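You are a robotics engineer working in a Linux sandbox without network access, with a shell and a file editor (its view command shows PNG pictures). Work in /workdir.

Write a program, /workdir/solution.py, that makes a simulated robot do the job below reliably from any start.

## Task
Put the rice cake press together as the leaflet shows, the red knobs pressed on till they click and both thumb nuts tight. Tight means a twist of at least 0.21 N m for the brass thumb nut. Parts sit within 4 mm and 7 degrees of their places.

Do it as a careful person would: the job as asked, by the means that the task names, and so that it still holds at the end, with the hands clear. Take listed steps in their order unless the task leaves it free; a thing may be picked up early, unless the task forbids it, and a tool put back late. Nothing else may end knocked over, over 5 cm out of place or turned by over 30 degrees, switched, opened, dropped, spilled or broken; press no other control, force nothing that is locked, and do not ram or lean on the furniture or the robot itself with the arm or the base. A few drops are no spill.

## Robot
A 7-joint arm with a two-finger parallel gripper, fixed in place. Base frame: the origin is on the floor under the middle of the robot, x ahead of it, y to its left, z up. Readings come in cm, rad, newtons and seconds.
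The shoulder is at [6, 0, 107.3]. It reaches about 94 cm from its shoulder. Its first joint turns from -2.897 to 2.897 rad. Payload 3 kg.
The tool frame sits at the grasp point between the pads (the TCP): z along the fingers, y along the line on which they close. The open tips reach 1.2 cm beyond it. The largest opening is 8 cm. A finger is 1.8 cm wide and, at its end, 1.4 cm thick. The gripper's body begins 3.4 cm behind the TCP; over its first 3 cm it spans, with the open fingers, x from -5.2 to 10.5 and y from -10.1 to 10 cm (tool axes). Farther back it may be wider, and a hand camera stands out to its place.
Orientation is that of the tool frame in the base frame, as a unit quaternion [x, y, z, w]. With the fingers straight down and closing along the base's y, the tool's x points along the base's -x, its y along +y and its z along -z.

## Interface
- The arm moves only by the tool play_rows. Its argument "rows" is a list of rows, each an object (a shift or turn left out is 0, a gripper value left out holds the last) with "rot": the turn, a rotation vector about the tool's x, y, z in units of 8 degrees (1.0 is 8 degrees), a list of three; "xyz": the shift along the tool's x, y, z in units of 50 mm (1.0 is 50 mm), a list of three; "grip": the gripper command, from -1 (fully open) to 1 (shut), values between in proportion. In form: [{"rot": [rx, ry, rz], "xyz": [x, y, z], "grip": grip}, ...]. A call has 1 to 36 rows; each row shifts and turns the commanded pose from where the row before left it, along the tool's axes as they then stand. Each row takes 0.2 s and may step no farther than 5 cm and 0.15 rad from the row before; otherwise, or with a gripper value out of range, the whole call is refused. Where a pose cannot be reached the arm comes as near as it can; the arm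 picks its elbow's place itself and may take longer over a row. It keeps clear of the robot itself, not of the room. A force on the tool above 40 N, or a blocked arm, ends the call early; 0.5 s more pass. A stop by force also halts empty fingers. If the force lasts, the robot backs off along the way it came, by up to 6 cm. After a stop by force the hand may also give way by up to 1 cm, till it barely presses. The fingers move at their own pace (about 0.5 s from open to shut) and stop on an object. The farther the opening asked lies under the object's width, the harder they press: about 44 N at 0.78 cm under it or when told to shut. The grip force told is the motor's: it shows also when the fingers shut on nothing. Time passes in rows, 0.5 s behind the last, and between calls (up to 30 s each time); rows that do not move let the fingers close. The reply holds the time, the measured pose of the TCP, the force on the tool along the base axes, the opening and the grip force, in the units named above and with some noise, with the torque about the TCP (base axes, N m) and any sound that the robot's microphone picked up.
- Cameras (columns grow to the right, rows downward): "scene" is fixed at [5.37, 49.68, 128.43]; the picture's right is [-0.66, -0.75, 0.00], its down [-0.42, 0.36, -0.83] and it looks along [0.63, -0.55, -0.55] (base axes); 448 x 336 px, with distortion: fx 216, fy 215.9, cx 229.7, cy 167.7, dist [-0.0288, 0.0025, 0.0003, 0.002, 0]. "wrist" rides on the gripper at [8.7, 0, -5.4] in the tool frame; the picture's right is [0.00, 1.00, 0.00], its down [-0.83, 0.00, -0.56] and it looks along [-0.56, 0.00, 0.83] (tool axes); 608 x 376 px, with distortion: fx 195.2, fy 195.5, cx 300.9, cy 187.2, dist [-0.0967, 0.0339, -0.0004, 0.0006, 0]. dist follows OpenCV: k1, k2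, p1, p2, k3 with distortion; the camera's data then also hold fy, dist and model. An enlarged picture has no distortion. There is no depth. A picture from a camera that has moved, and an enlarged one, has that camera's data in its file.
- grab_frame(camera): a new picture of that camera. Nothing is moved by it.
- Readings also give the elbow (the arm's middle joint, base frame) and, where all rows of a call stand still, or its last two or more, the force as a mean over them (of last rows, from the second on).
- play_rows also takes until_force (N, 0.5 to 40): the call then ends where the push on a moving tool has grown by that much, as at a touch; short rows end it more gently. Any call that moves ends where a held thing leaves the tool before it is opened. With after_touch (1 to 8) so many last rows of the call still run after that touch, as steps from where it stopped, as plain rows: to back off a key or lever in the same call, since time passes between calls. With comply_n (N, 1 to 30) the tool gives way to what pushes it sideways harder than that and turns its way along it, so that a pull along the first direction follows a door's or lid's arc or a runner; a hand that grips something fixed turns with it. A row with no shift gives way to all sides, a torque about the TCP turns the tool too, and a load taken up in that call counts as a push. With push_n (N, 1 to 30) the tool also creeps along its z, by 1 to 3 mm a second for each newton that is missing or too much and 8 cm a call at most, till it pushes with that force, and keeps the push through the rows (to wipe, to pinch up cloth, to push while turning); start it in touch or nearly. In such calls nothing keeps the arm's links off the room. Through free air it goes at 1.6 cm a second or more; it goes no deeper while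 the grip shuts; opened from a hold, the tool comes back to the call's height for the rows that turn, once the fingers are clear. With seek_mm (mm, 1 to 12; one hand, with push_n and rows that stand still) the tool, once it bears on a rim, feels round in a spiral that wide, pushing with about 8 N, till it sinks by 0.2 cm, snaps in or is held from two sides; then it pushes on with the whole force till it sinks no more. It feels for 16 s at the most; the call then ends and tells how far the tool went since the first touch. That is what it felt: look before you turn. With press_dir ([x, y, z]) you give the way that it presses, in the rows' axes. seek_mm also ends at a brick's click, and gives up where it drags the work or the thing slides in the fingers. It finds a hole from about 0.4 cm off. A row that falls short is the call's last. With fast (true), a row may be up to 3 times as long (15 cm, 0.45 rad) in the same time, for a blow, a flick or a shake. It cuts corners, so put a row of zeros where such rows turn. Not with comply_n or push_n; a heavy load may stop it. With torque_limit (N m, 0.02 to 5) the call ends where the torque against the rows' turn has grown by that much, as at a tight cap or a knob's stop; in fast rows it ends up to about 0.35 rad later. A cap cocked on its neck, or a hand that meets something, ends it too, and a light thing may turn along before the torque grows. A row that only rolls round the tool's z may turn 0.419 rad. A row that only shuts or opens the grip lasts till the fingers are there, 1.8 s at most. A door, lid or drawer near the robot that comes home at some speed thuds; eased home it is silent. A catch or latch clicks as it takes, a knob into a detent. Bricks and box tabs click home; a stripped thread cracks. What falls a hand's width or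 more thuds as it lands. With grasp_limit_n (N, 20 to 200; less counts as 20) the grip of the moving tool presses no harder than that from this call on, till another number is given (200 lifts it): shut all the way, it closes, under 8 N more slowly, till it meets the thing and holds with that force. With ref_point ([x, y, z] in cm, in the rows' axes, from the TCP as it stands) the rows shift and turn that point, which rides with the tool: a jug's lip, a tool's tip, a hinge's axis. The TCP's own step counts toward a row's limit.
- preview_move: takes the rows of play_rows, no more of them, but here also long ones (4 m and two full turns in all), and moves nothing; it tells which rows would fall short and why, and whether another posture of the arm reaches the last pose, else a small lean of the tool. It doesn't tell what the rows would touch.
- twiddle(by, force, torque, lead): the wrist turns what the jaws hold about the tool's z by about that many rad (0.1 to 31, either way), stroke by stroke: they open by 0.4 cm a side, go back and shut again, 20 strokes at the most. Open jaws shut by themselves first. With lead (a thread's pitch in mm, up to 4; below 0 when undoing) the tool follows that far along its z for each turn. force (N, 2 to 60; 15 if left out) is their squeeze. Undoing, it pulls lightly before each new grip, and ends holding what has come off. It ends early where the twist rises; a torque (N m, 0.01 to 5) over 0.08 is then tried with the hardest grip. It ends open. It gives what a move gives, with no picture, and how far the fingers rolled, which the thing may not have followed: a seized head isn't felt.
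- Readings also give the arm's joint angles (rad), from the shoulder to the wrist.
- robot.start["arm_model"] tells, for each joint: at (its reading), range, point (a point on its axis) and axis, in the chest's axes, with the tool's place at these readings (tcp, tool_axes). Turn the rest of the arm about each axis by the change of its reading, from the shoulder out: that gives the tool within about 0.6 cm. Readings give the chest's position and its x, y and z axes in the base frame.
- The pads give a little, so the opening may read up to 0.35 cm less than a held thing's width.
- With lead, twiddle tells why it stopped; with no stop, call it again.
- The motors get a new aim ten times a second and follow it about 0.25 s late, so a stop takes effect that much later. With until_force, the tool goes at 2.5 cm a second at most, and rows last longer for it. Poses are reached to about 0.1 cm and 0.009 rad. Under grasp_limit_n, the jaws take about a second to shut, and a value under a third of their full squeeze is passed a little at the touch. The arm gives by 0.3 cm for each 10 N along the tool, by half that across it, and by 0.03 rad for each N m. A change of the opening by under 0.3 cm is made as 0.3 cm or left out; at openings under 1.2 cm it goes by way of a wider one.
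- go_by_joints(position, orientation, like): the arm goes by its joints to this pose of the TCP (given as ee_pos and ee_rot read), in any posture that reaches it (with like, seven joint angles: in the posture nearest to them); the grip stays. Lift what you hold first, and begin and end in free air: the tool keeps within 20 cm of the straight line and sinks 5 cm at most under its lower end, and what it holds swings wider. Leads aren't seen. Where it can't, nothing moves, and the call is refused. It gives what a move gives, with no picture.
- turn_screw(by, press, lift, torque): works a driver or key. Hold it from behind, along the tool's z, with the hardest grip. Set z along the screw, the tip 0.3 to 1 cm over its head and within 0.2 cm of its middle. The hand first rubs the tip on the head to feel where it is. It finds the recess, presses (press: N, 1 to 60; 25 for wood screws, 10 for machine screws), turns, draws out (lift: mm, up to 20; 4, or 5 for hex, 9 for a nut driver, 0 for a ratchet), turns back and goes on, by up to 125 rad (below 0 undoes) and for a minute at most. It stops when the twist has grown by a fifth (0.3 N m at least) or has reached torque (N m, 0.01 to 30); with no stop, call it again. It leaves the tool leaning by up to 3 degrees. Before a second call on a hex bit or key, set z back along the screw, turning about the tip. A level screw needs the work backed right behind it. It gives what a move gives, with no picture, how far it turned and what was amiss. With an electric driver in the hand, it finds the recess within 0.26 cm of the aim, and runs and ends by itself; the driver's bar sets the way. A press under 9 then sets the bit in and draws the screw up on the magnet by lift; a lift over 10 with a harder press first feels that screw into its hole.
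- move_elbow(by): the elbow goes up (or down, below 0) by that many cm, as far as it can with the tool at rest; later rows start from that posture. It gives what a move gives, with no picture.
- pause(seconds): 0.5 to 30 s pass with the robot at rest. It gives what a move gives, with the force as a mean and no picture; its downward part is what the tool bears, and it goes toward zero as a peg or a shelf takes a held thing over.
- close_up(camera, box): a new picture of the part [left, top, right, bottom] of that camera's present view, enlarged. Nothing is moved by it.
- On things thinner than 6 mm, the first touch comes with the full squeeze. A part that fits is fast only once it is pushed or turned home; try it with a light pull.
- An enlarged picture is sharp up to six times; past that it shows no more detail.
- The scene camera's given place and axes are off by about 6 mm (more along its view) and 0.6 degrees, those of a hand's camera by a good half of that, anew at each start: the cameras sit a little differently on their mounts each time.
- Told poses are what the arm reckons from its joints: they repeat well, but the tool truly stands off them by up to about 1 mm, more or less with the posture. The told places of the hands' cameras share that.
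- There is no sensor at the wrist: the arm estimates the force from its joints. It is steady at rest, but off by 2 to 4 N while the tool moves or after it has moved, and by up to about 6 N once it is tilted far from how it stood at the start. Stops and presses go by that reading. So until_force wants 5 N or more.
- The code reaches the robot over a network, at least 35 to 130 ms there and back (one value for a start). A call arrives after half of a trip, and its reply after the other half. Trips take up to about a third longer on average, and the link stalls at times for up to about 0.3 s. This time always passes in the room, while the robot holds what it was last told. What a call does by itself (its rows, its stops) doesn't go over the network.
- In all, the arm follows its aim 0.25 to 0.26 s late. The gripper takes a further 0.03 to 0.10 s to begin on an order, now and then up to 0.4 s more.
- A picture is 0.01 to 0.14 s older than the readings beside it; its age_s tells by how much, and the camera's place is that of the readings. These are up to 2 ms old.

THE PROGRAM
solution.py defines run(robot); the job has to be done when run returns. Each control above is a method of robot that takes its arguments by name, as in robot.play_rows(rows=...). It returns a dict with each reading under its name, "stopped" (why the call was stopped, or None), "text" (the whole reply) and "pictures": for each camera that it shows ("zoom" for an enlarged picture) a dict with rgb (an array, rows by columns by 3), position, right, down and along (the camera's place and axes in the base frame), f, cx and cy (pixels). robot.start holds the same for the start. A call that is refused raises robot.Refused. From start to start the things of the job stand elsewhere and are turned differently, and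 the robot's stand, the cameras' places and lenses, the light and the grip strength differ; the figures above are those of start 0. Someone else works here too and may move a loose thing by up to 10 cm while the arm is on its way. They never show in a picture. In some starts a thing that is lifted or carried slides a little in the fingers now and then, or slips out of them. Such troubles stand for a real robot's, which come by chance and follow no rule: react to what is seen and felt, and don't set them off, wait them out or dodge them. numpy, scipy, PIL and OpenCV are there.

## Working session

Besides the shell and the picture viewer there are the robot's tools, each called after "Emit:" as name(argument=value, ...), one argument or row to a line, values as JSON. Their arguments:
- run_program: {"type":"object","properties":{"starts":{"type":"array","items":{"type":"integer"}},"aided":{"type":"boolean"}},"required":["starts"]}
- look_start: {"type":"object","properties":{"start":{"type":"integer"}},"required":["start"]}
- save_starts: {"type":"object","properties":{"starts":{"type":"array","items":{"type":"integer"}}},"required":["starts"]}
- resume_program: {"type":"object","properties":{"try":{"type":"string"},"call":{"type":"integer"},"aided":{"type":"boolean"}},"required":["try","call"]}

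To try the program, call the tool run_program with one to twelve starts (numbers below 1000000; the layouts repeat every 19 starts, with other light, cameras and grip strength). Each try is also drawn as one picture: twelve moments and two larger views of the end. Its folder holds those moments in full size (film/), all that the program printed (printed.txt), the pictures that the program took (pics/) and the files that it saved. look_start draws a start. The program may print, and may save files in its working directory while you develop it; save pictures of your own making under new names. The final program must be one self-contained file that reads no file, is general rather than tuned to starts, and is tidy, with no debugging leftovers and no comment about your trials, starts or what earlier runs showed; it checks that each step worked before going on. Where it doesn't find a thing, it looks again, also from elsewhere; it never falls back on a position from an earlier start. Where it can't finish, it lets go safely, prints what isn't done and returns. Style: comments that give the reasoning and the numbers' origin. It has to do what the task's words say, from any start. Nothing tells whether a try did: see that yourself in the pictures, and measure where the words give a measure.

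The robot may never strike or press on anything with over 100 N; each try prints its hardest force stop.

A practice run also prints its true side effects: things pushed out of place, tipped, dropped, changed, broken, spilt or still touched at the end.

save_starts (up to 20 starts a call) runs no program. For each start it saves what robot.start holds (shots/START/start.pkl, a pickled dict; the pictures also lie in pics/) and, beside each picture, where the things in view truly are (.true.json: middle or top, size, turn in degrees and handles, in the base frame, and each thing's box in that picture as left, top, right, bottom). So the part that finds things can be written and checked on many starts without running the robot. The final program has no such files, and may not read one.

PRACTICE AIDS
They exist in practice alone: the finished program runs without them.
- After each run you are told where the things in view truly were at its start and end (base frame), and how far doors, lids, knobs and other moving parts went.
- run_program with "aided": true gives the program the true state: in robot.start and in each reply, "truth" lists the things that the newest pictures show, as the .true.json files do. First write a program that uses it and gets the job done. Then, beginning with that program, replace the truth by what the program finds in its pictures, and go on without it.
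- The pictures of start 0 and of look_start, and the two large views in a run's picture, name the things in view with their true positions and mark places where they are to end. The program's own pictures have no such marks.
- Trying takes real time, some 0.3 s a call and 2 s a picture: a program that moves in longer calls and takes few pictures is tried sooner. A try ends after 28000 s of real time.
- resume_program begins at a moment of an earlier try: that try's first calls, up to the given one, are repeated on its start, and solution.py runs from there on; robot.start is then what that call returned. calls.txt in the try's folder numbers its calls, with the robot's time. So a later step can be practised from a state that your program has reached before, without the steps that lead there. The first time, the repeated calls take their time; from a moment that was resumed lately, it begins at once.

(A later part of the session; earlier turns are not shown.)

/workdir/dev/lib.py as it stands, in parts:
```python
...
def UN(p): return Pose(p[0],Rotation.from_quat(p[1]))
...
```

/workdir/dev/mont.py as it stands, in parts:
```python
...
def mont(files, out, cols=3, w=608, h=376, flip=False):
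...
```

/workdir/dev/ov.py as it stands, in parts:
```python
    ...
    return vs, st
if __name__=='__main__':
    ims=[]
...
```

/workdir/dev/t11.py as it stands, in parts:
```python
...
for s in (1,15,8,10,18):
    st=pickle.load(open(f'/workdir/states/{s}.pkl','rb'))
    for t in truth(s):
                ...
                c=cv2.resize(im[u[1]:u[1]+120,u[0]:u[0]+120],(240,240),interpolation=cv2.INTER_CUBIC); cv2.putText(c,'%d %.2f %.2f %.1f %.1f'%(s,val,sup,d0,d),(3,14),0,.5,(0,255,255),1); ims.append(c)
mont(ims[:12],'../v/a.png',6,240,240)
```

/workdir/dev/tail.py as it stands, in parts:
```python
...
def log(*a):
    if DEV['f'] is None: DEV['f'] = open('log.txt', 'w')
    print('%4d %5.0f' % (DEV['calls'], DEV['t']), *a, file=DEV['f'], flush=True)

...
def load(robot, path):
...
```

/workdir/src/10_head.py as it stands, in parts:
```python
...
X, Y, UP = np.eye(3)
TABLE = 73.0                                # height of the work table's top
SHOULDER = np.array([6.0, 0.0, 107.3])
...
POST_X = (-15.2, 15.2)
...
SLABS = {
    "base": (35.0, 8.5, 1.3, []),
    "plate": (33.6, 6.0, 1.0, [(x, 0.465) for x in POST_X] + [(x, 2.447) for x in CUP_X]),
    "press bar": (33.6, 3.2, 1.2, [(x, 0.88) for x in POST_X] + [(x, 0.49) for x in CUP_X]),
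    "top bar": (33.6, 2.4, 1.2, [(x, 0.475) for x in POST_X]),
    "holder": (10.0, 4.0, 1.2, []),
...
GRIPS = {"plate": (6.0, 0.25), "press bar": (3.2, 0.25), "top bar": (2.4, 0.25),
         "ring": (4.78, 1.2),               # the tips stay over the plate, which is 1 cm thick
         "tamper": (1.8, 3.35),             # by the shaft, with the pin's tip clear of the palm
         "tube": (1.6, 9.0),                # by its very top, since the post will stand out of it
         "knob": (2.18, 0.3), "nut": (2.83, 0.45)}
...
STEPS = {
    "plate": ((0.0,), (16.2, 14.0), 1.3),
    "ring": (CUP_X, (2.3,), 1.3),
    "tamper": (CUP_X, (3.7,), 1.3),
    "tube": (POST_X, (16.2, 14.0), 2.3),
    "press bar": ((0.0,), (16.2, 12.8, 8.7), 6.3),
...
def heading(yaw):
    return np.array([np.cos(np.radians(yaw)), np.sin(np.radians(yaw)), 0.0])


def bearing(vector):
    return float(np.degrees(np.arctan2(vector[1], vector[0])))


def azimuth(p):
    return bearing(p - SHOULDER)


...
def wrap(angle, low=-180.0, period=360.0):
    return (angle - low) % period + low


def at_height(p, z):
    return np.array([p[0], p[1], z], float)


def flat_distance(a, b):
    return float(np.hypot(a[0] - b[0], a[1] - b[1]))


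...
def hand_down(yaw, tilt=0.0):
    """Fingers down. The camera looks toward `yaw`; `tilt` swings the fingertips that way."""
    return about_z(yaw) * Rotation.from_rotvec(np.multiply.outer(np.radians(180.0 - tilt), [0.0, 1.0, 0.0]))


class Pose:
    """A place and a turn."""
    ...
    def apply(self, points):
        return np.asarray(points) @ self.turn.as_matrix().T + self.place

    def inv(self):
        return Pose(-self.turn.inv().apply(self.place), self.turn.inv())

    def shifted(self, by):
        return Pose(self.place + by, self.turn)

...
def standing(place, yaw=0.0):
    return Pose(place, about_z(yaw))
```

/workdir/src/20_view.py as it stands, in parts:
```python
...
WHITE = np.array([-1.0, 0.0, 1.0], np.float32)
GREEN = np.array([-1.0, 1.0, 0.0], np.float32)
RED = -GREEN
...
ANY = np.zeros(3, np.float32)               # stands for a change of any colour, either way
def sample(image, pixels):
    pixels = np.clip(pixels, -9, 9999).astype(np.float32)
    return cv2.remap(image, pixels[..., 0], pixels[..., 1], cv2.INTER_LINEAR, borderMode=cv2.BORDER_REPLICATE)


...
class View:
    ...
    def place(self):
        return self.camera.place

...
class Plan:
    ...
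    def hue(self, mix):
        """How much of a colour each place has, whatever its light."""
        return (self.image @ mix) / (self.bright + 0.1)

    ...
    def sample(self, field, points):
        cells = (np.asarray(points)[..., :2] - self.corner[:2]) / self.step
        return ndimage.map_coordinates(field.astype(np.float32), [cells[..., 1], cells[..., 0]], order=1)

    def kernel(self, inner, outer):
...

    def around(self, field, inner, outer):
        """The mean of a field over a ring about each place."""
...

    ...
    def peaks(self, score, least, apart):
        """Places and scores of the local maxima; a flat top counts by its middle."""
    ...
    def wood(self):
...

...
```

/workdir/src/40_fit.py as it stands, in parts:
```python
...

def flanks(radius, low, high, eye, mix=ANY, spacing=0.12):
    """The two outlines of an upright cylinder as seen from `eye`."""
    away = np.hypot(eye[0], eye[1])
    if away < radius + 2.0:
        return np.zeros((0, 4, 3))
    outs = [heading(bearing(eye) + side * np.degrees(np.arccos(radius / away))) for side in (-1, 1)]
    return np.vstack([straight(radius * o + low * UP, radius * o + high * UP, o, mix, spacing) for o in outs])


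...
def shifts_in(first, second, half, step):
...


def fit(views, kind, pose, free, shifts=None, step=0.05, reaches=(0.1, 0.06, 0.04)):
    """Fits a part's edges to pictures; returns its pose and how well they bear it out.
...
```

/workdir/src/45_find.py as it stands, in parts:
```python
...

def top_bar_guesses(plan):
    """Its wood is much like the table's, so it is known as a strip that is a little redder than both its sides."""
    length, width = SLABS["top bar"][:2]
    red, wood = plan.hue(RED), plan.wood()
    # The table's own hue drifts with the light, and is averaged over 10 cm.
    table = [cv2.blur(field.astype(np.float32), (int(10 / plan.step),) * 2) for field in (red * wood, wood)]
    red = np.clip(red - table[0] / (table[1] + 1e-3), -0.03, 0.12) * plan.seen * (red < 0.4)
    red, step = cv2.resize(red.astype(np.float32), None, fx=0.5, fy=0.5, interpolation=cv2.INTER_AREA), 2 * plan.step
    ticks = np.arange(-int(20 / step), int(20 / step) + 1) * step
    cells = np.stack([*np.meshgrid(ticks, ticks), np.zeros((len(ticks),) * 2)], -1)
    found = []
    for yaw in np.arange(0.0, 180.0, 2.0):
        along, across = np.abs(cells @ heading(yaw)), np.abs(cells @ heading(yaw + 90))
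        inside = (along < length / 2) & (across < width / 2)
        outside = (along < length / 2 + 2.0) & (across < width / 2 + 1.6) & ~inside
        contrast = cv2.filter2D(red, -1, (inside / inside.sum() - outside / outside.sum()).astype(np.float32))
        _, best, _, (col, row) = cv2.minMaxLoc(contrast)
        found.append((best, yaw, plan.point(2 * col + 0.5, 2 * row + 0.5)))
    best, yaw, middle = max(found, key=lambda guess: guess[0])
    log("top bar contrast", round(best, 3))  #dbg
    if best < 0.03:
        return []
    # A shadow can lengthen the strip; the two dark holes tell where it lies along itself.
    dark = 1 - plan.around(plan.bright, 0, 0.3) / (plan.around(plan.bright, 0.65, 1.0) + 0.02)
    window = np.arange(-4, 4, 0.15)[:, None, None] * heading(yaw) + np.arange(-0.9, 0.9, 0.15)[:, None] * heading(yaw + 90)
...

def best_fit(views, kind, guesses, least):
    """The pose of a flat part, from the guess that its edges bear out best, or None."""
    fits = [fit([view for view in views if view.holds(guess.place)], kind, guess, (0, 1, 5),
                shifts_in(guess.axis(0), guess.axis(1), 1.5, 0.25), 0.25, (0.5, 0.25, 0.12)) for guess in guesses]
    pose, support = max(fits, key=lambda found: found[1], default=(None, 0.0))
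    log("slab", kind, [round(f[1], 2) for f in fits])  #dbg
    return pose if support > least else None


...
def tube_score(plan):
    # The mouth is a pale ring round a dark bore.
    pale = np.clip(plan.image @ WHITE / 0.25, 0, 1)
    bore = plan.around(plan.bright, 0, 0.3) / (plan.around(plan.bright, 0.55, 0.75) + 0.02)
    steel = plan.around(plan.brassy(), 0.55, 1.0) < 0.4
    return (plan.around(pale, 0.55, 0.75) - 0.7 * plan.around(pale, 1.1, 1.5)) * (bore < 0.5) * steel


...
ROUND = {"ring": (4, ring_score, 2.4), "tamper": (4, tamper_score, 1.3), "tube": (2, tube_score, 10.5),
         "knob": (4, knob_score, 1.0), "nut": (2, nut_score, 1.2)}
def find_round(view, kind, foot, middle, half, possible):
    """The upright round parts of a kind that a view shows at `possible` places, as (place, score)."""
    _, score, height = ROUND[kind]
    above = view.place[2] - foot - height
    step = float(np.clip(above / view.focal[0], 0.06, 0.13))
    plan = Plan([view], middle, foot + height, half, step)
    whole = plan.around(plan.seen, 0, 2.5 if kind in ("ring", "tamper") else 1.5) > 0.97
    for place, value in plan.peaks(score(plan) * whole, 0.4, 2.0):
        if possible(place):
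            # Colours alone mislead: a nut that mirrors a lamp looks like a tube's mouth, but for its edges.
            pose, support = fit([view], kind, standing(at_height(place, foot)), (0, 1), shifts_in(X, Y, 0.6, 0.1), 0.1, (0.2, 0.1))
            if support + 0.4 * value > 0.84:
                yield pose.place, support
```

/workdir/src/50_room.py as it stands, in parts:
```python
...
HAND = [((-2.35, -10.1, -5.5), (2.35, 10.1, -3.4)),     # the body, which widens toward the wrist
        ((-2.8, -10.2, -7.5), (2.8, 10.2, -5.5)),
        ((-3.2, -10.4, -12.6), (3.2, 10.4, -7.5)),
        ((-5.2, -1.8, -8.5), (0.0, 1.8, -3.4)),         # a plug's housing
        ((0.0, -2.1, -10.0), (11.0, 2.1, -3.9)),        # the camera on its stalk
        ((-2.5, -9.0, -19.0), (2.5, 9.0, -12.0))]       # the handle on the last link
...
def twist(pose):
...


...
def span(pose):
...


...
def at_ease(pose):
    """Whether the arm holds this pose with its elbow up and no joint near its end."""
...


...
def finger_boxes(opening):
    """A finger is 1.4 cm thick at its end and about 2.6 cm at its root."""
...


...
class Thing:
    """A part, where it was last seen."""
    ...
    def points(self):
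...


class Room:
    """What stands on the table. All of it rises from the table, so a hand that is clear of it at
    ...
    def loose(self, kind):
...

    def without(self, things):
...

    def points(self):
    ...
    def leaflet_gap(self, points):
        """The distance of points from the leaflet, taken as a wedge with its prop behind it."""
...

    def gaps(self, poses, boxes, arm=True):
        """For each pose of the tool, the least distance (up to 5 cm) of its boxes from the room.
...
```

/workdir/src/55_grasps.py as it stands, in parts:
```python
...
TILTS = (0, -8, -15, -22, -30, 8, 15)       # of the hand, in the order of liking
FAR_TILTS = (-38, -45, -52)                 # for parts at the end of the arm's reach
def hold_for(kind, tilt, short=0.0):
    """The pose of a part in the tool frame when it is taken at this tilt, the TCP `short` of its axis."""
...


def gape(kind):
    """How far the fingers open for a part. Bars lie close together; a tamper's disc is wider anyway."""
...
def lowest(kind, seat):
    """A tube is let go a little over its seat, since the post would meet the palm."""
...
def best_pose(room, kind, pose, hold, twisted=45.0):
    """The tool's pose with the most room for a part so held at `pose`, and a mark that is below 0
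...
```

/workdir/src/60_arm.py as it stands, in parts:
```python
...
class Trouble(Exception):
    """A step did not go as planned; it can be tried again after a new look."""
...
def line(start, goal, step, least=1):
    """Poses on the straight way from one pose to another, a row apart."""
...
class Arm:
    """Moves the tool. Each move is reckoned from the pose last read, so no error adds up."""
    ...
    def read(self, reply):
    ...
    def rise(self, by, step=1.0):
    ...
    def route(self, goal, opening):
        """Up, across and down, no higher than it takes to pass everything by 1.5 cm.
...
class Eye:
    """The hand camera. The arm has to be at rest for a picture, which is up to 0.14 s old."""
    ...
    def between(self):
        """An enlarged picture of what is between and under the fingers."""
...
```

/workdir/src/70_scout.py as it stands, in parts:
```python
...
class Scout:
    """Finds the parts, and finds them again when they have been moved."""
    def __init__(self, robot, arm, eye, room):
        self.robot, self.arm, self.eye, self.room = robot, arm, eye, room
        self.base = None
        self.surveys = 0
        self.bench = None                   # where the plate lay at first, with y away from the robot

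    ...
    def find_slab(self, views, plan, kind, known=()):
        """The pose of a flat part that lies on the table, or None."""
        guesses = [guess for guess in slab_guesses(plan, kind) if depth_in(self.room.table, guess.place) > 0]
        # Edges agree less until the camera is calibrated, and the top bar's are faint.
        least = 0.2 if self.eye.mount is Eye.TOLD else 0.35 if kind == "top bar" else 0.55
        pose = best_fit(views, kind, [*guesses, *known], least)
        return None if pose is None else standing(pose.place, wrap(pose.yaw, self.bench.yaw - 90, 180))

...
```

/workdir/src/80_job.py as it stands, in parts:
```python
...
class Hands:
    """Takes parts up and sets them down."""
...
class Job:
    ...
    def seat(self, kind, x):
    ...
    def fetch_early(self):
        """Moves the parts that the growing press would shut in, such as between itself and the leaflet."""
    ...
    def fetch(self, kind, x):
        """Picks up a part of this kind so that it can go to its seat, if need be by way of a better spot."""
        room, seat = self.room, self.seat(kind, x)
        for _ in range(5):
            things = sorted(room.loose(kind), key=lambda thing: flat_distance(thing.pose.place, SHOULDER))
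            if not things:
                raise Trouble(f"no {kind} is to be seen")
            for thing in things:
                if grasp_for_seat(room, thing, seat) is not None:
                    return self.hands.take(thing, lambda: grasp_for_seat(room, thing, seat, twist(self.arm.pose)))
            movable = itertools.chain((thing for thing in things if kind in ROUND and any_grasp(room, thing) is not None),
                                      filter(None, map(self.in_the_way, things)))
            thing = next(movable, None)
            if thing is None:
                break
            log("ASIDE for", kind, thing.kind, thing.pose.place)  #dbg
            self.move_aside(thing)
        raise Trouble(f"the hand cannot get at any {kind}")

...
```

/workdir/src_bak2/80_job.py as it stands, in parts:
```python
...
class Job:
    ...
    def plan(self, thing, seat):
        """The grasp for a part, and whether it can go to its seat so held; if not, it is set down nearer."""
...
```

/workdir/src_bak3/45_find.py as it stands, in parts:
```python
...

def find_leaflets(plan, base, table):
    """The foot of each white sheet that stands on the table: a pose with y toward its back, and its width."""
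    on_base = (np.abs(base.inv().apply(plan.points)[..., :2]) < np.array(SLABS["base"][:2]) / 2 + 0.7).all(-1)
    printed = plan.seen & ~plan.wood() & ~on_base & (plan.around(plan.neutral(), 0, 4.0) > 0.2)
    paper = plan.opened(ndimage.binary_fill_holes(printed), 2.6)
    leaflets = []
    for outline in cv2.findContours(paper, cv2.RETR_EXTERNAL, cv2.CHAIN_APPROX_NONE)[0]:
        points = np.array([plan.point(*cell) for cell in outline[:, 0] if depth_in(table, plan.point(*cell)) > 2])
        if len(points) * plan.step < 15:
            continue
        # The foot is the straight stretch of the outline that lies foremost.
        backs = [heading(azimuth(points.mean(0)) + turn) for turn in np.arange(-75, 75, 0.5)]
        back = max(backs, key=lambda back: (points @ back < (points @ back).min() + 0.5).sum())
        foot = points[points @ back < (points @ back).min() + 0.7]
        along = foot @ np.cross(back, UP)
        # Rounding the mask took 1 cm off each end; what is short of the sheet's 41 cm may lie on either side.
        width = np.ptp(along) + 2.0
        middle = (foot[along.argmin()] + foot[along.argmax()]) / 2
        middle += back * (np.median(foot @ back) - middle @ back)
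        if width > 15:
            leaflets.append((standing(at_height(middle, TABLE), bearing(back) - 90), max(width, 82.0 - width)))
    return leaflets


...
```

View /workdir/v/a.png

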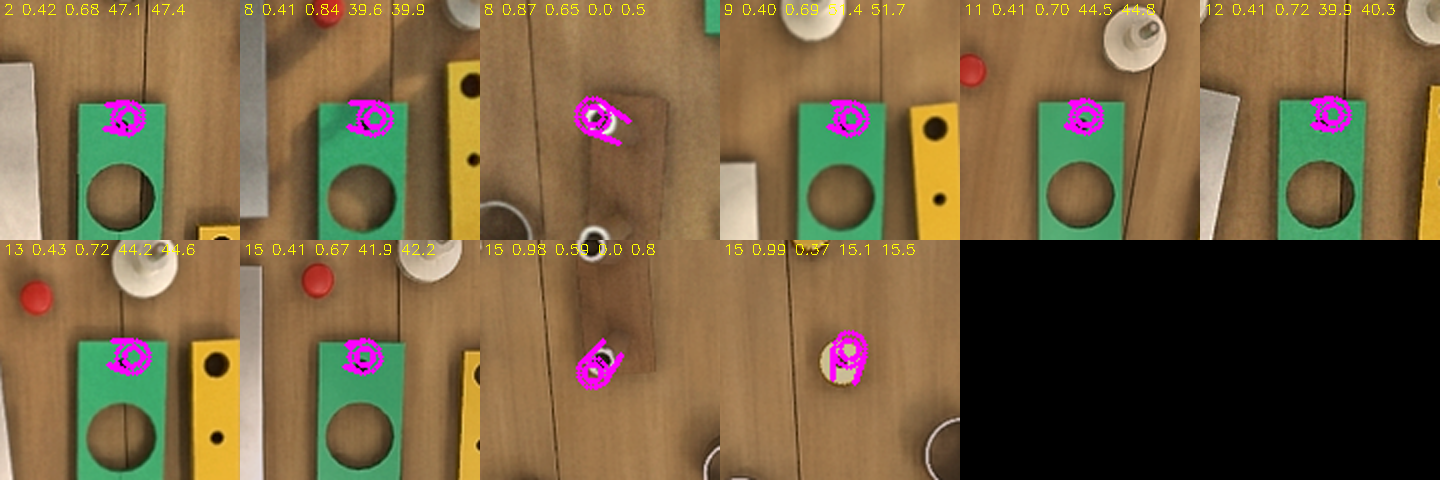

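```bash
cd /workdir; python3 - <<'EOF'
p='src/45_find.py'; s=open(p).read()
a=s.index('def top_bar_guesses'); b=s.index('def best_fit')
s=s[:a]+'''def top_bar_guesses(plan):
    """Its wood is much like the table's, so it is known by two dark holes with a redder strip between."""
    bright = plan.around(plan.bright, 0, 0.25)
    dark = 1 - bright / (cv2.erode(bright, plan.kernel(0.7, 0.9)) + 0.02)
    red = np.clip(plan.hue(RED), -0.2, 0.3)
    guesses = []
    for (a, _), (b, _) in itertools.combinations(plan.peaks(dark * (plan.around(plan.wood(), 0.7, 0.9) > 0.5), 0.2, 1.0), 2):
        if abs(flat_distance(a, b) - 2 * POST_X[1]) < 0.7:
            left, strip, right = (plan.sample(red, np.linspace(a, b, 30) + y * heading(bearing(b - a) + 90)) for y in (-2.2, 0, 2.2))
            contrast = np.percentile(strip - np.minimum(left, right), 20)
            log("top bar contrast", round(contrast, 3), plan.sample(dark, [a, b]))  #dbg
            if contrast > 0.025:
                guesses.append(standing(at_height((a + b) / 2, TABLE), bearing(b - a)))
    return guesses


'''+s[b:]
s=s.replace('''    pale = np.clip(plan.image @ WHITE / 0.25, 0, 1)
''','''    pale = np.clip(plan.image @ WHITE / 0.25, 0, 1) * (plan.hue(GREEN) < 0.45)
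''')
s=s.replace('''            pose, support = fit([view], kind, standing(at_height(place, foot)), (0, 1), shifts_in(X, Y, 0.6, 0.1), 0.1, (0.2, 0.1))
            if support + 0.4 * value > 0.84:
                yield pose.place, support
''','''            place = at_height(place, foot)
            pose, support = fit([view], kind, standing(place), (0, 1), shifts_in(X, Y, 0.5, 0.1), 0.1, (0.2, 0.1))
            if support + 0.4 * value > 0.84:
                yield (place if kind in ("ring", "tube") else pose.place), support
''')
open(p,'w').write(s)
p='src/40_fit.py'; s=open(p).read()
s=s.replace('''def flanks(radius, low, high, eye, mix=ANY, spacing=0.12):''','''def flanks(radius, low, high, eye, mix=ANY):''')
s=s.replace('''    outs = [heading(bearing(eye) + side''','''    spacing = 0.08 * np.linalg.norm(eye - high * UP) / away     # even in the picture, however steep the view
    outs = [heading(bearing(eye) + side''')
open(p,'w').write(s)
EOF
cd dev; (python3 t9.py 0 1 2 3 4 5 6 7 8 9 > /tmp/a.txt 2>&1 &  python3 t9.py 10 11 12 13 14 15 16 17 18 > /tmp/b.txt 2>&1; wait); cat /tmp/a.txt /tmp/b.txt | sed -e 's/base \[.*press bar \[[0-9.]*\]//; s/| \[(array.*//'
```

```text
0 1111144242 err 0.20 rough 4 0.3 0.2  | 0.047 [0.932 0.866] | top bar [0.63] 
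1 1111144242 err 0.22 rough 4 0.3 0.4  | 0.061 [0.906 0.887] | -0.01 [0.887 0.21 ] | top bar [0.61] 
2 1111144242 err 0.20 rough 4 0.2 0.1  | 0.052 [0.947 0.922] | -0.015 [0.947 0.203] | top bar [0.74] 
3 1111144242 err 0.17 rough 4 0.4 0.4  | 0.063 [0.887 0.884] | 0.0 [0.884 0.247] | -0.009 [0.884 0.201] | -0.005 [0.252 0.235] | top bar [0.92] 
4 1111144242 err 0.10 rough 4 0.6 0.7  | 0.055 [0.945 0.857] | top bar [0.61] 
5 1111144242 err 0.16 rough 4 0.2 0.1  | 0.064 [0.938 0.845] | -0.002 [0.938 0.214] | top bar [0.72] 
6 1111144242 err 0.18 rough 4 0.6 0.4  | 0.07 [0.902 0.874] | 0.001 [0.226 0.205] | top bar [0.73] 
7 1111144242 err 0.17 rough 4 0.5 0.6  | 0.063 [0.894 0.876] | 0.0 [0.894 0.214] | top bar [0.73] 
8 1111144242 err 0.14 rough 4 0.8 0.8  | 0.071 [0.941 0.854] | top bar [0.77] 
9 1111144242 err 0.35 rough 4 0.5 0.4  | 0.067 [0.9   0.855] | top bar [0.74] 
10 1111144242 err 0.20 rough 4 0.4 0.5  | 0.059 [0.831 0.783] | 0.01 [0.783 0.222] | -0.018 [0.266 0.2  ] | -0.005 [0.26  0.208] | top bar [0.5] 
11 1111144242 err 0.19 rough 4 0.4 0.1  | 0.07 [0.878 0.79 ] | top bar [0.78] 
12 1111144242 err 0.11 rough 4 0.4 0.4  | 0.053 [0.912 0.9  ] | 0.002 [0.912 0.254] | 0.003 [0.269 0.248] | -0.001 [0.269 0.203] | -0.009 [0.269 0.183] | top bar [0.83] 
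13 1111144242 err 0.12 rough 4 0.4 0.6  | 0.059 [0.916 0.909] | -0.001 [0.296 0.262] | top bar [0.64] 
14 1111144242 err 0.09 rough 4 0.5 0.6  | 0.06 [0.886 0.869] | -0.004 [0.243 0.208] | top bar [0.69] 
15 1111144242 err 0.08 rough 4 0.4 0.3  | 0.063 [0.884 0.868] | 0.023 [0.868 0.293] | top bar [0.68] 
16 1111144242 err 0.14 rough 4 0.3 0.4  | 0.066 [0.854 0.849] | top bar [0.64] 
17 1111144242 err 0.24 rough 4 0.4 0.3  | 0.049 [0.92  0.844] | -0.002 [0.216 0.207] | top bar [0.57] 
18 1111144242 err 0.23 rough 4 0.4 0.2  | 0.066 [0.8   0.798] | top bar [0.44] 
```

```bash
cd /workdir; sed -i 's/(plan.around(plan.wood(), 0.7, 0.9) > 0.5), 0.2, 1.0), 2):/(plan.around(plan.wood(), 0.7, 0.9) > 0.5), 0.5, 1.0), 2):/; /log("top bar contrast"/d' src/45_find.py
python3 - <<'EOF'
p='/workdir/src/70_scout.py'; s=open(p).read()
s=s.replace('''        least = 0.2 if self.eye.mount is Eye.TOLD else 0.35 if kind == "top bar" else 0.55
''','''        least = 0.2 if self.eye.mount is Eye.TOLD or kind == "top bar" else 0.55
''')
open(p,'w').write(s)
EOF
cat > dev/sim.py <<'EOF'
from lib import *
import lib
OUT=[]
def lg(*a):
    if a[0] in ('EARLY','ASIDE for'): OUT.append(a[0].split()[0]+':'+str(a[1]))
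    if a[0]=='travel': FL.append(a[-1])
lib.log=lg; lib.log_reply=lambda r:None; FL=[]
def mkjob(st):
    job=Job.__new__(Job); r=job.room=Room()
    for t in st['things']:
        th=Thing(t['kind'],None); th.__dict__.update(t); th.pose=UN(t['pose']); r.things.append(th)
    r.leaflet=(UN(st['leaflets'][0][0]),st['leaflets'][0][1]); r.clutter=st['clutter']; r.table=st['table']
    arm=job.arm=Arm.__new__(Arm); arm.room=r; arm.load=None; arm.opening=8; arm.pose=Pose(at_height(UN(st['bench']).place,105),hand_down(azimuth(UN(st['bench']).place)+45)); arm.heard=''
    def travel(goal,rest=0,opening=None):
        arm.route(goal,arm.opening); arm.pose=goal
    arm.travel=travel; arm.lower=lambda *a,**k:0; arm.grip=lambda o:setattr(arm,'opening',o)
    arm.rise=lambda by,step=1:setattr(arm,'pose',arm.pose.shifted(by*UP))
    sc=job.scout=Scout(None,arm,None,r); sc.bench=UN(st['bench']); sc.base=r.things[0]
    h=job.hands=Hands(arm,None,sc); h.check_hold=lambda:None
    def take(thing,choose):
        g=choose(); thing.pose=standing(thing.pose.place,g.yaw); arm.pose=g; arm.load=thing; arm.hold=g.inv()*thing.pose; arm.opening=GRIPS[thing.kind][0]
        if abs(g.tilt)>1 or span(g)>70.5: OUT.append('(%s t%d s%.1f)'%(thing.kind,round(g.tilt),span(g)))
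        arm.rise(2)
    h.take=take
    return job
def sim(st):
    job=mkjob(st); arm=job.arm
    for k in STEPS:
        for x in STEPS[k][0]:
            try:
                job.fetch_early(); job.fetch(k,x)
                tool,mark=best_pose(job.room.without([arm.load]),k,lowest(k,job.seat(k,x)),arm.hold,twist(arm.pose))
                if mark<.3: OUT.append('[seat %s %.2f]'%(k,mark))
                if tool is None: raise Trouble('seat out of reach')
                arm.load.pose=job.seat(k,x); arm.load.fitted=True; arm.load=None; arm.pose=tool.shifted(3*UP)
            except Trouble as e:
                OUT.append('FAIL %s %s: %s %s'%(k,x,e,[(t.pose.place[:2].round(1),round(flat_distance(t.pose.place,SHOULDER),1)) for t in job.room.loose(k)])); return job
    return job
if __name__=='__main__':
    for s in map(int,sys.argv[1:]):
        t0=time.time(); sim(pickle.load(open(f'/workdir/states/{s}.pkl','rb'))); print(s,' '.join(OUT),'%ds'%(time.time()-t0),flush=True); OUT.clear()
EOF
cd dev; (python3 sim.py 0 1 2 3 4 5 6 7 8 9 > /tmp/a.txt 2>&1 &  python3 sim.py 10 11 12 13 14 15 16 17 18 > /tmp/b.txt 2>&1; wait); cat /tmp/a.txt /tmp/b.txt
```

```text
0 EARLY:knob (knob t-30 s66.1) (ring t15 s48.1) [seat ring 0.15] (ring t0 s71.3) [seat ring 0.15] ASIDE:ring ASIDE:ring (ring t-38 s71.2) (ring t15 s57.6) (tamper t-15 s56.5) FAIL tamper 10.2: the hand cannot get at any tamper [(array([ 84. , -44.9]), 90.0)] 6s
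1 (ring t15 s39.4) [seat ring 0.15] [seat ring 0.15] (ring t-22 s70.3) (tamper t-15 s44.9) (tamper t8 s60.7) (knob t-8 s40.5) (knob t-15 s68.9) 7s
2 (ring t15 s49.7) [seat ring 0.15] [seat ring 0.15] (ring t15 s62.1) (tamper t-15 s41.4) (tamper t8 s58.2) (knob t-8 s35.2) (knob t-8 s62.4) 7s
3 EARLY:knob (ring t15 s42.9) [seat ring 0.15] [seat ring 0.15] (ring t15 s66.5) (tamper t-15 s37.9) (tamper t8 s64.4) (knob t-8 s46.2) (knob t-8 s61.4) ASIDE:nut (nut t-15 s70.0) 8s
4 (ring t15 s39.9) [seat ring 0.15] [seat ring 0.15] (ring t15 s67.6) (tamper t-15 s41.8) (tamper t8 s63.1) (knob t-8 s57.4) (knob t-8 s66.7) (knob t-8 s69.4) 9s
5 (ring t15 s46.7) [seat ring 0.15] [seat ring 0.15] (ring t-30 s70.8) (tamper t-15 s30.1) (tamper t8 s37.8) (knob t-8 s43.9) (knob t-8 s59.5) ASIDE:nut (nut t-15 s66.9) 11s
6 EARLY:knob (ring t15 s39.3) [seat ring 0.15] [seat ring 0.15] (ring t15 s58.8) (tamper t-15 s46.4) (tamper t8 s60.1) (tube t-8 s69.5) (tube t-8 s70.3) (knob t-8 s56.4) (knob t-8 s71.0) ASIDE:knob (knob t-45 s69.2) (knob t-8 s61.9) 7s
7 (ring t15 s45.6) [seat ring 0.15] [seat ring 0.15] (ring t-15 s70.2) (tamper t-15 s32.8) (tamper t8 s45.5) (tube t-15 s70.1) (knob t-8 s38.7) (knob t-8 s60.5) FAIL nut 15.2: the hand cannot get at any nut [(array([30.5, 72.1]), 76.2)] 12s
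8 (ring t15 s49.5) [seat ring 0.15] [seat ring 0.15] (ring t-8 s70.4) [seat ring 0.22] (tamper t-15 s39.4) (tamper t8 s58.6) (knob t15 s48.8) (knob t-8 s68.8) FAIL knob 10.2: the hand cannot get at any knob [(array([79. , 41.7]), 84.1)] 8s
9 EARLY:knob (knob t8 s69.7) (ring t15 s46.3) [seat ring 0.15] [seat ring 0.15] (ring t15 s64.2) (tamper t-15 s52.2) ASIDE:tamper (tamper t-38 s70.1) (tamper t8 s64.0) (tube t-15 s70.8) (tube t-15 s70.9) (knob t-8 s54.7) (knob t-8 s66.6) 5s
10 EARLY:knob EARLY:knob FAIL plate 0.0: the hand cannot get at any plate [(array([27.6, 41.1]), 46.4)] 1s
11 (ring t15 s51.9) [seat ring 0.15] [seat ring 0.15] ASIDE:ring ASIDE:ring (ring t-30 s71.3) (ring t15 s64.3) (tamper t-15 s47.3) (tamper t8 s63.9) (knob t-8 s62.4) (knob t-8 s69.5) ASIDE:nut (nut t-30 s70.5) 7s
12 (ring t15 s39.2) [seat ring 0.15] [seat ring 0.15] (ring t15 s54.7) (tamper t-15 s38.0) (tamper t8 s54.4) (knob t-8 s38.4) (knob t-8 s67.7) 5s
13 EARLY:knob EARLY:nut (nut t8 s54.8) (ring t15 s33.4) [seat ring 0.15] [seat ring 0.15] (ring t15 s43.1) (tamper t-15 s44.6) (tamper t8 s55.3) (knob t-8 s41.9) (knob t-8 s64.3) 6s
14 (ring t15 s43.0) [seat ring 0.15] [seat ring 0.15] (ring t15 s68.4) (tamper t-15 s57.4) (tamper t-8 s71.2) (tamper t15 s70.1) (knob t-8 s45.8) (knob t15 s71.4) 9s
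15 (ring t15 s49.4) [seat ring 0.15] (ring t-30 s70.1) (ring t-22 s71.3) (tamper t-15 s37.9) (tamper t-22 s70.6) (knob t15 s50.8) (knob t-8 s69.3) 5s
16 (ring t15 s49.9) [seat ring 0.15] [seat ring 0.15] (ring t15 s71.4) (tamper t-15 s53.1) (tamper t8 s65.0) (knob t-8 s37.8) (knob t-22 s69.1) (knob t-22 s68.7) (knob t-30 s57.2) 15s
17 (ring t15 s44.8) [seat ring 0.15] [seat ring 0.15] ASIDE:ring ASIDE:ring (ring t-38 s70.4) (ring t15 s67.9) (tamper t-15 s51.2) (tamper t8 s69.2) (knob t-8 s33.0) (knob t-8 s67.8) 6s
18 (ring t15 s43.7) [seat ring 0.15] [seat ring 0.15] (ring t15 s69.1) (tamper t-15 s35.9) (tamper t8 s61.1) (knob t-8 s44.4) (knob t-15 s69.8) (knob t15 s69.9) 5s
```

```bash
cd /workdir/dev; cat > t12.py <<'EOF'
from sim import *
def why(room,thing,tilts=TILTS+FAR_TILTS):
    kind=thing.kind; room=room.without([thing])
    for tilt in tilts:
        hold=hold_for(kind,tilt)
        tools=[standing(thing.pose.place,y)*hold.inv() for y in thing.pose.yaw+np.arange(0,360,180 if kind in SLABS else 6)]
        ok=[t for t in tools if at_ease(t)]
        if not ok: print(tilt,'none at ease',round(min(span(t) for t in tools),1)); continue
        h=room.gaps(ok,HAND); h2=room.gaps(ok,HAND,arm=False); f=room.gaps(ok,finger_boxes(gape(kind)),arm=False)
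        i=np.argmax(np.minimum(h-.45,3*(f-.15))); print(tilt,len(ok),'tw %d hand %.2f (no arm %.2f) fingers %.2f span %.1f'%(twist(ok[i]),h[i],h2[i],f[i],span(ok[i])))
def draw(job,name):
    r=job.room; b=job.scout.bench; im=np.full((500,900,3),255,np.uint8)
    for p in b.inv().apply(r.points()):
        cv2.circle(im,(int(450+p[0]*7),int(300-p[1]*7)),1,(int(min(255,p[2]*12)),0,0),-1)
    p=b.inv().apply(SHOULDER); cv2.line(im,(450,300),(int(450+p[0]*7),int(300-p[1]*7)),(0,200,0),1)
    cv2.putText(im,name,(5,20),0,.7,(0,0,255),2); return im
if __name__=='__main__':
    ims=[]
    for s,k in ((7,'nut'),(8,'knob'),(10,'plate'),(0,'tamper')):
        st=pickle.load(open(f'/workdir/states/{s}.pkl','rb')); job=sim(st); t=job.room.loose(k)[0]; print('==',s,k)
        why(job.room,t,(0,) if k=='plate' else TILTS+FAR_TILTS); ims.append(draw(job,str(s)))
        if s in(7,8):
            j=mkjob(st); t=min(j.room.loose(k),key=lambda u:flat_distance(u.pose.place,t.pose.place)); print('at first'); why(j.room,t)
    mont(ims,'../v/a.png',2,900,500)
EOF
python3 t12.py
```

```text
== 7 nut
0 48 tw -71 hand -1.84 (no arm -0.18) fingers 0.51 span 68.4
-8 48 tw 132 hand -0.60 (no arm -0.60) fingers -0.02 span 66.7
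-15 29 tw 138 hand -1.09 (no arm -1.02) fingers -0.02 span 65.1
-22 25 tw 144 hand -1.86 (no arm -1.50) fingers 0.00 span 63.5
-30 12 tw 84 hand -1.44 (no arm -1.44) fingers 1.99 span 70.3
8 48 tw -71 hand 0.00 (no arm 0.00) fingers 0.61 span 67.6
15 35 tw -83 hand -0.32 (no arm 0.24) fingers 1.32 span 68.1
-38 4 tw 84 hand -0.26 (no arm -0.26) fingers 1.93 span 71.2
-45 3 tw 180 hand -4.49 (no arm -4.49) fingers -0.93 span 60.3
-52 3 tw 186 hand -5.39 (no arm -5.39) fingers -1.05 span 60.5
at first
0 48 tw -71 hand -1.84 (no arm -0.18) fingers 0.51 span 68.4
-8 48 tw 132 hand -0.60 (no arm -0.60) fingers -0.02 span 66.7
-15 29 tw 138 hand -1.02 (no arm -1.02) fingers -0.02 span 65.1
-22 25 tw 144 hand -1.50 (no arm -1.50) fingers 0.00 span 63.5
-30 12 tw 84 hand -1.44 (no arm -1.44) fingers 1.99 span 70.3
8 48 tw -71 hand 0.00 (no arm 0.00) fingers 0.61 span 67.6
15 35 tw -83 hand -0.32 (no arm 0.24) fingers 1.32 span 68.1
-38 4 tw 84 hand -0.26 (no arm -0.26) fingers 1.93 span 71.2
-45 3 tw 180 hand -4.49 (no arm -4.49) fingers -0.93 span 60.3
-52 3 tw 174 hand -4.49 (no arm -4.49) fingers -0.91 span 60.5
== 8 knob
0 none at ease 76.2
-8 none at ease 73.7
-15 none at ease 71.8
-22 8 tw 174 hand -1.86 (no arm -1.86) fingers 3.19 span 70.2
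-30 10 tw 180 hand -1.83 (no arm -1.83) fingers 3.23 span 68.8
8 none at ease 73.7
15 none at ease 71.8
-38 4 tw 186 hand -2.04 (no arm -1.43) fingers 3.40 span 67.9
-45 3 tw 180 hand -2.33 (no arm -1.98) fingers 3.11 span 67.6
-52 3 tw 174 hand -2.27 (no arm -2.01) fingers 2.86 span 67.8
at first
0 none at ease 76.2
-8 none at ease 73.7
-15 none at ease 71.8
-22 8 tw 174 hand -1.86 (no arm -1.86) fingers 2.58 span 70.2
-30 10 tw 180 hand -1.83 (no arm -1.83) fingers 2.57 span 68.8
8 none at ease 73.7
15 none at ease 71.8
-38 4 tw 186 hand -1.43 (no arm -1.43) fingers 2.17 span 67.9
-45 3 tw 186 hand -0.98 (no arm -0.98) fingers 1.82 span 67.7
-52 3 tw 186 hand -0.58 (no arm -0.58) fingers 1.42 span 67.8
== 10 plate
0 1 tw 73 hand 3.55 (no arm 3.55) fingers 0.13 span 39.5
== 0 tamper
0 none at ease 81.7
-8 none at ease 79.1
-15 none at ease 77.1
-22 none at ease 75.3
-30 none at ease 73.8
8 none at ease 79.1
15 none at ease 77.1
-38 none at ease 72.7
-45 none at ease 72.3
-52 none at ease 72.2
```

View /workdir/v/a.png

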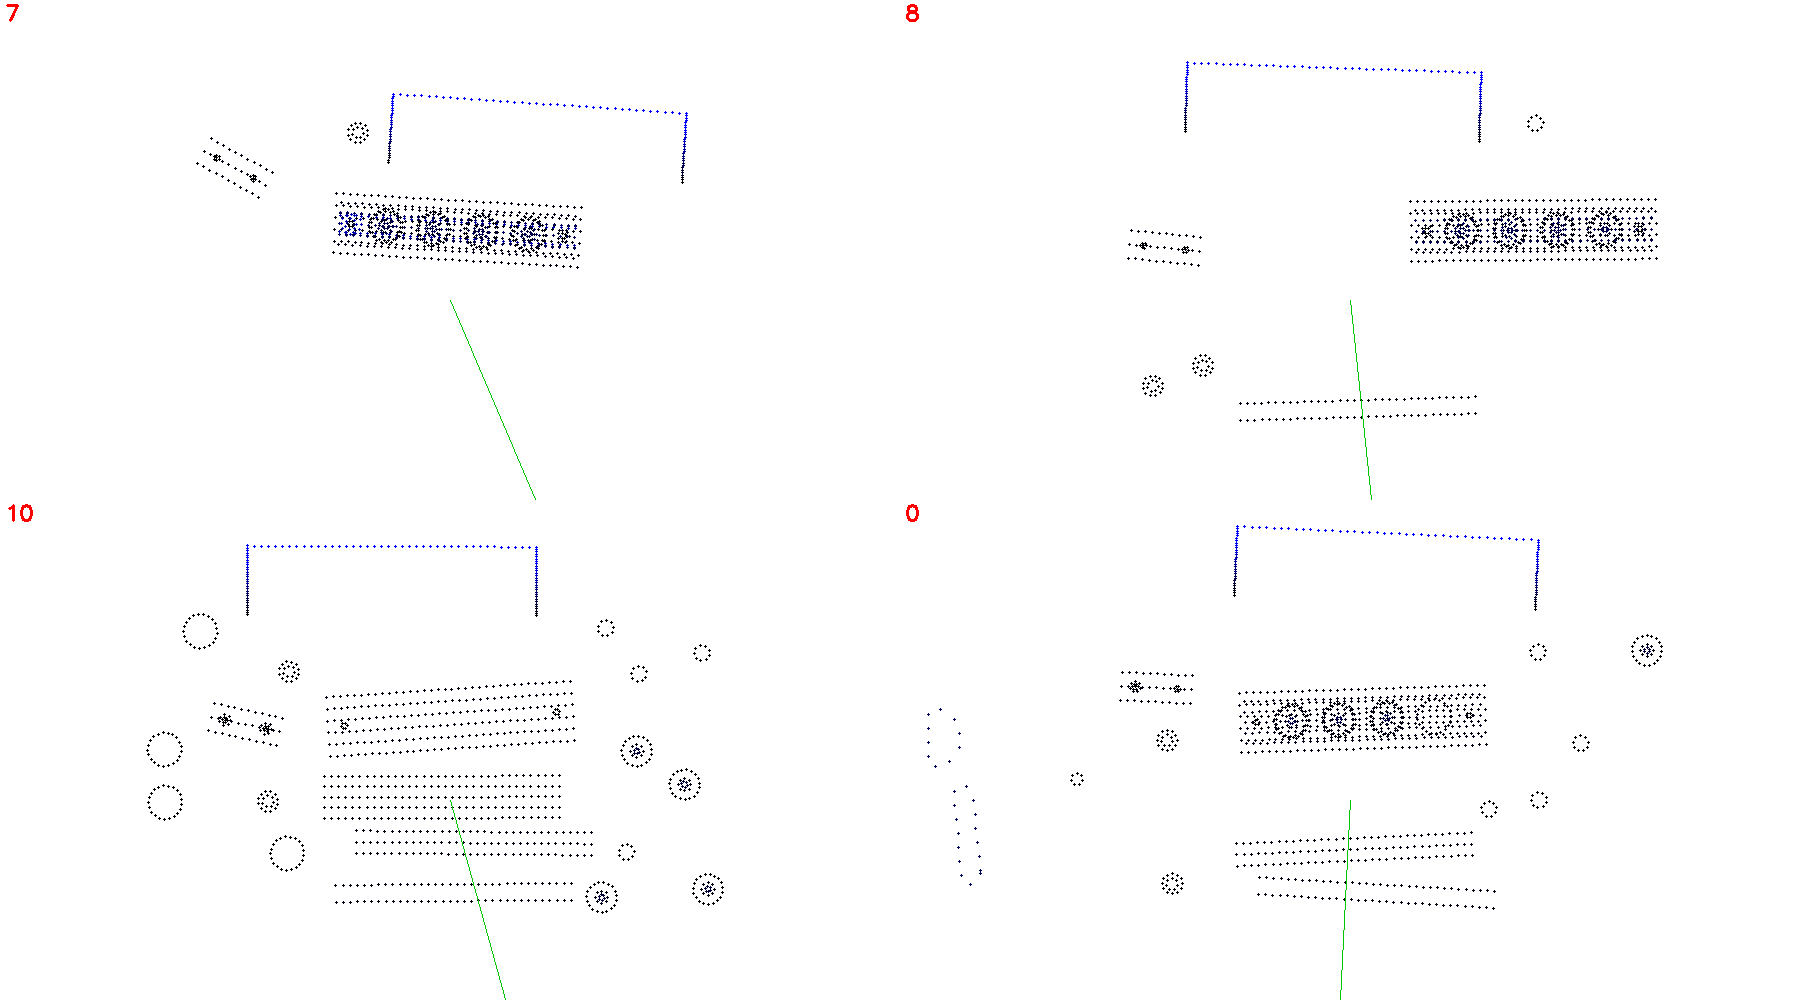

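```bash
cd /workdir/dev; cat > t13.py <<'EOF'
from sim import *
im=np.full((520,1000,3),255,np.uint8); col=dict(ring=(120,120,120),tamper=(255,0,0),knob=(0,0,255),nut=(0,170,220),tube=(0,150,0))
for s in range(19):
    st=pickle.load(open(f'/workdir/states/{s}.pkl','rb')); job=mkjob(st); r=job.room
    tb=r.table; b=job.scout.bench
    yaw=min((-90,-45,-135,0),key=lambda y:abs(wrap(y-b.yaw)))
    f=standing(b.place,yaw); T=f.inv().apply(np.c_[tb,np.full(len(tb),73)]); f=f*Pose([T[:,0].max(),np.median(np.sort(T[:,1])[:4]),0])
    for t in r.things:
        p=f.inv().apply(t.pose.place)
        if t.kind in col: cv2.circle(im,(int(950+p[0]*9),int(490-p[1]*9)),4,col[t.kind],-1)
    fo,w=r.leaflet; e=[f.inv().apply(fo.apply([x,0,0])) for x in (-w/2,w/2)]
    cv2.line(im,*[(int(950+p[0]*9),int(490-p[1]*9)) for p in e],(200,0,200),1)
    e=[f.inv().apply(job.scout.base.pose.apply([x,0,0])) for x in POST_X]
    cv2.line(im,*[(int(950+p[0]*9),int(490-p[1]*9)) for p in e],(0,0,0),1)
    g=sorted(round(float(r.leaflet_gap(t.pose.place)),1) for t in r.things if t.kind in ROUND)[:3]
    print(s,'shoulder',f.inv().apply(SHOULDER)[:2].round(),'plate',f.inv().apply(b.place)[:2].round(),'leaflet gaps',g,'base',round(flat_distance(job.scout.base.pose.place,SHOULDER)),[round(flat_distance(job.scout.base.pose.apply([x,0,0]),SHOULDER),1) for x in POST_X])
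cv2.imwrite('../v/a.png',im)
EOF
python3 t13.py
```

```text
0 shoulder [-53. -39.] plate [-50.  17.] leaflet gaps [4.7, 5.8, 8.9] base 68 [68.6, 71.4]
1 shoulder [-43. -31.] plate [-46.  17.] leaflet gaps [5.1, 6.2, 14.0] base 60 [62.6, 61.6]
2 shoulder [-48. -26.] plate [-46.  18.] leaflet gaps [8.4, 8.4, 11.5] base 54 [54.8, 58.2]
3 shoulder [-38. -34.] plate [-40.  19.] leaflet gaps [5.0, 11.5, 12.0] base 65 [69.2, 64.2]
4 shoulder [-49. -31.] plate [-43.  17.] leaflet gaps [4.4, 11.5, 11.7] base 59 [60.9, 61.2]
5 shoulder [-36. -26.] plate [-46.  20.] leaflet gaps [5.9, 7.3, 13.1] base 58 [62.5, 57.1]
6 shoulder [-48. -36.] plate [-45.  17.] leaflet gaps [4.1, 4.9, 9.0] base 66 [69.0, 65.9]
7 shoulder [-28. -26.] plate [-48.  19.] leaflet gaps [4.2, 4.7, 7.0] base 58 [65.1, 54.2]
8 shoulder [-43. -36.] plate [-48.  20.] leaflet gaps [7.0, 7.7, 8.0] base 69 [66.3, 75.3]
9 shoulder [-43. -41.] plate [-42.  20.] leaflet gaps [6.1, 6.2, 9.8] base 71 [74.1, 72.1]
10 shoulder [-33. -26.] plate [-46.  18.] leaflet gaps [4.9, 5.5, 6.7] base 57 [61.0, 56.7]
11 shoulder [-38. -41.] plate [-42.  19.] leaflet gaps [10.6, 11.6, 14.4] base 75 [76.8, 76.0]
12 shoulder [-37. -30.] plate [-46.  18.] leaflet gaps [7.5, 11.3, 15.1] base 62 [68.2, 58.6]
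13 shoulder [-48. -26.] plate [-45.  18.] leaflet gaps [4.2, 4.8, 6.6] base 55 [56.2, 57.9]
14 shoulder [-64. -31.] plate [-48.  19.] leaflet gaps [5.3, 5.7, 6.7] base 62 [59.4, 68.7]
15 shoulder [-42. -34.] plate [-45.  20.] leaflet gaps [6.4, 8.6, 9.1] base 66 [67.7, 67.3]
16 shoulder [-43. -31.] plate [-42.  18.] leaflet gaps [4.7, 6.1, 7.3] base 60 [61.9, 61.5]
17 shoulder [-42. -35.] plate [-50.  20.] leaflet gaps [7.1, 8.0, 11.5] base 67 [70.7, 67.3]
18 shoulder [-39. -31.] plate [-49.  19.] leaflet gaps [10.3, 11.2, 11.7] base 64 [67.1, 65.3]
```

View /workdir/v/a.png

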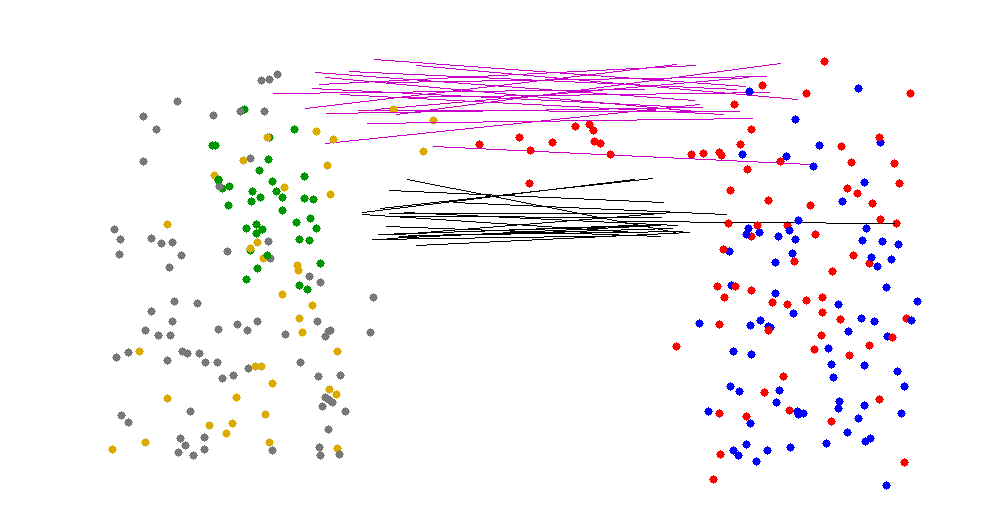

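```bash
cd /workdir/dev; python3 - <<'EOF'
import pickle, numpy as np
d=pickle.load(open('/workdir/shots/0/start.pkl','rb'))
print(d.keys()); 
import pprint; pprint.pprint(d['arm_model'],width=200,compact=True)
print({k:v for k,v in d.items() if 'joints allow' in k})
EOF
sed -n 1,200p /workdir/runs/029_start13/calls.txt | head -5 | cut -c1-300
```

```text
dict_keys(['stopped', 'text', 't', 'ee_pos', 'ee_rot', 'force', 'moment', 'grip_width', 'finger_force', 'joint angles', 'elbow', 'chest position', 'chest axes', 'pictures', 'arm_model'])
{'at': [-0.72937, -0.21974, -0.03578, 2.46301, -0.00977, 0.89815, -0.758],
 'axis': [[0.0, 0.0, 1.0], [0.6664, 0.7456, 0.0], [-0.1625, 0.1452, 0.976], [0.6919, 0.7219, 0.0078], [0.5681, -0.5377, -0.623], [0.6875, 0.7262, 0.0001], [0.0002, 0.0, -1.0]],
 'point': [[6.0, 0.0, 0.0], [6.0, 0.0, 0.0], [0.86, 4.59, 30.84], [6.67, -0.99, 32.64], [32.16, -25.23, 15.17], [32.16, -25.23, 15.17], [38.55, -31.28, 4.47]],
 'range': [[-2.86234, 2.86234], [-1.72788, 1.72788], [-2.86234, 2.86234], [0.10472, 3.03687], [-2.86234, 2.86234], [-0.57596, 3.12414], [-3.64774, 2.07694]],
 'slides': [False, False, False, False, False, False, False],
 'tcp': [38.55, -31.28, -5.53],
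 'tool_axes': [[-1.0, 0.0001, -0.0002], [0.0001, 1.0, 0.0], [0.0002, 0.0, -1.0]]}
{}
1 5.3 s play_rows
2 5.4 s close_up
3 7.6 s play_rows
4 7.7 s close_up
5 10.1 s play_rows
```

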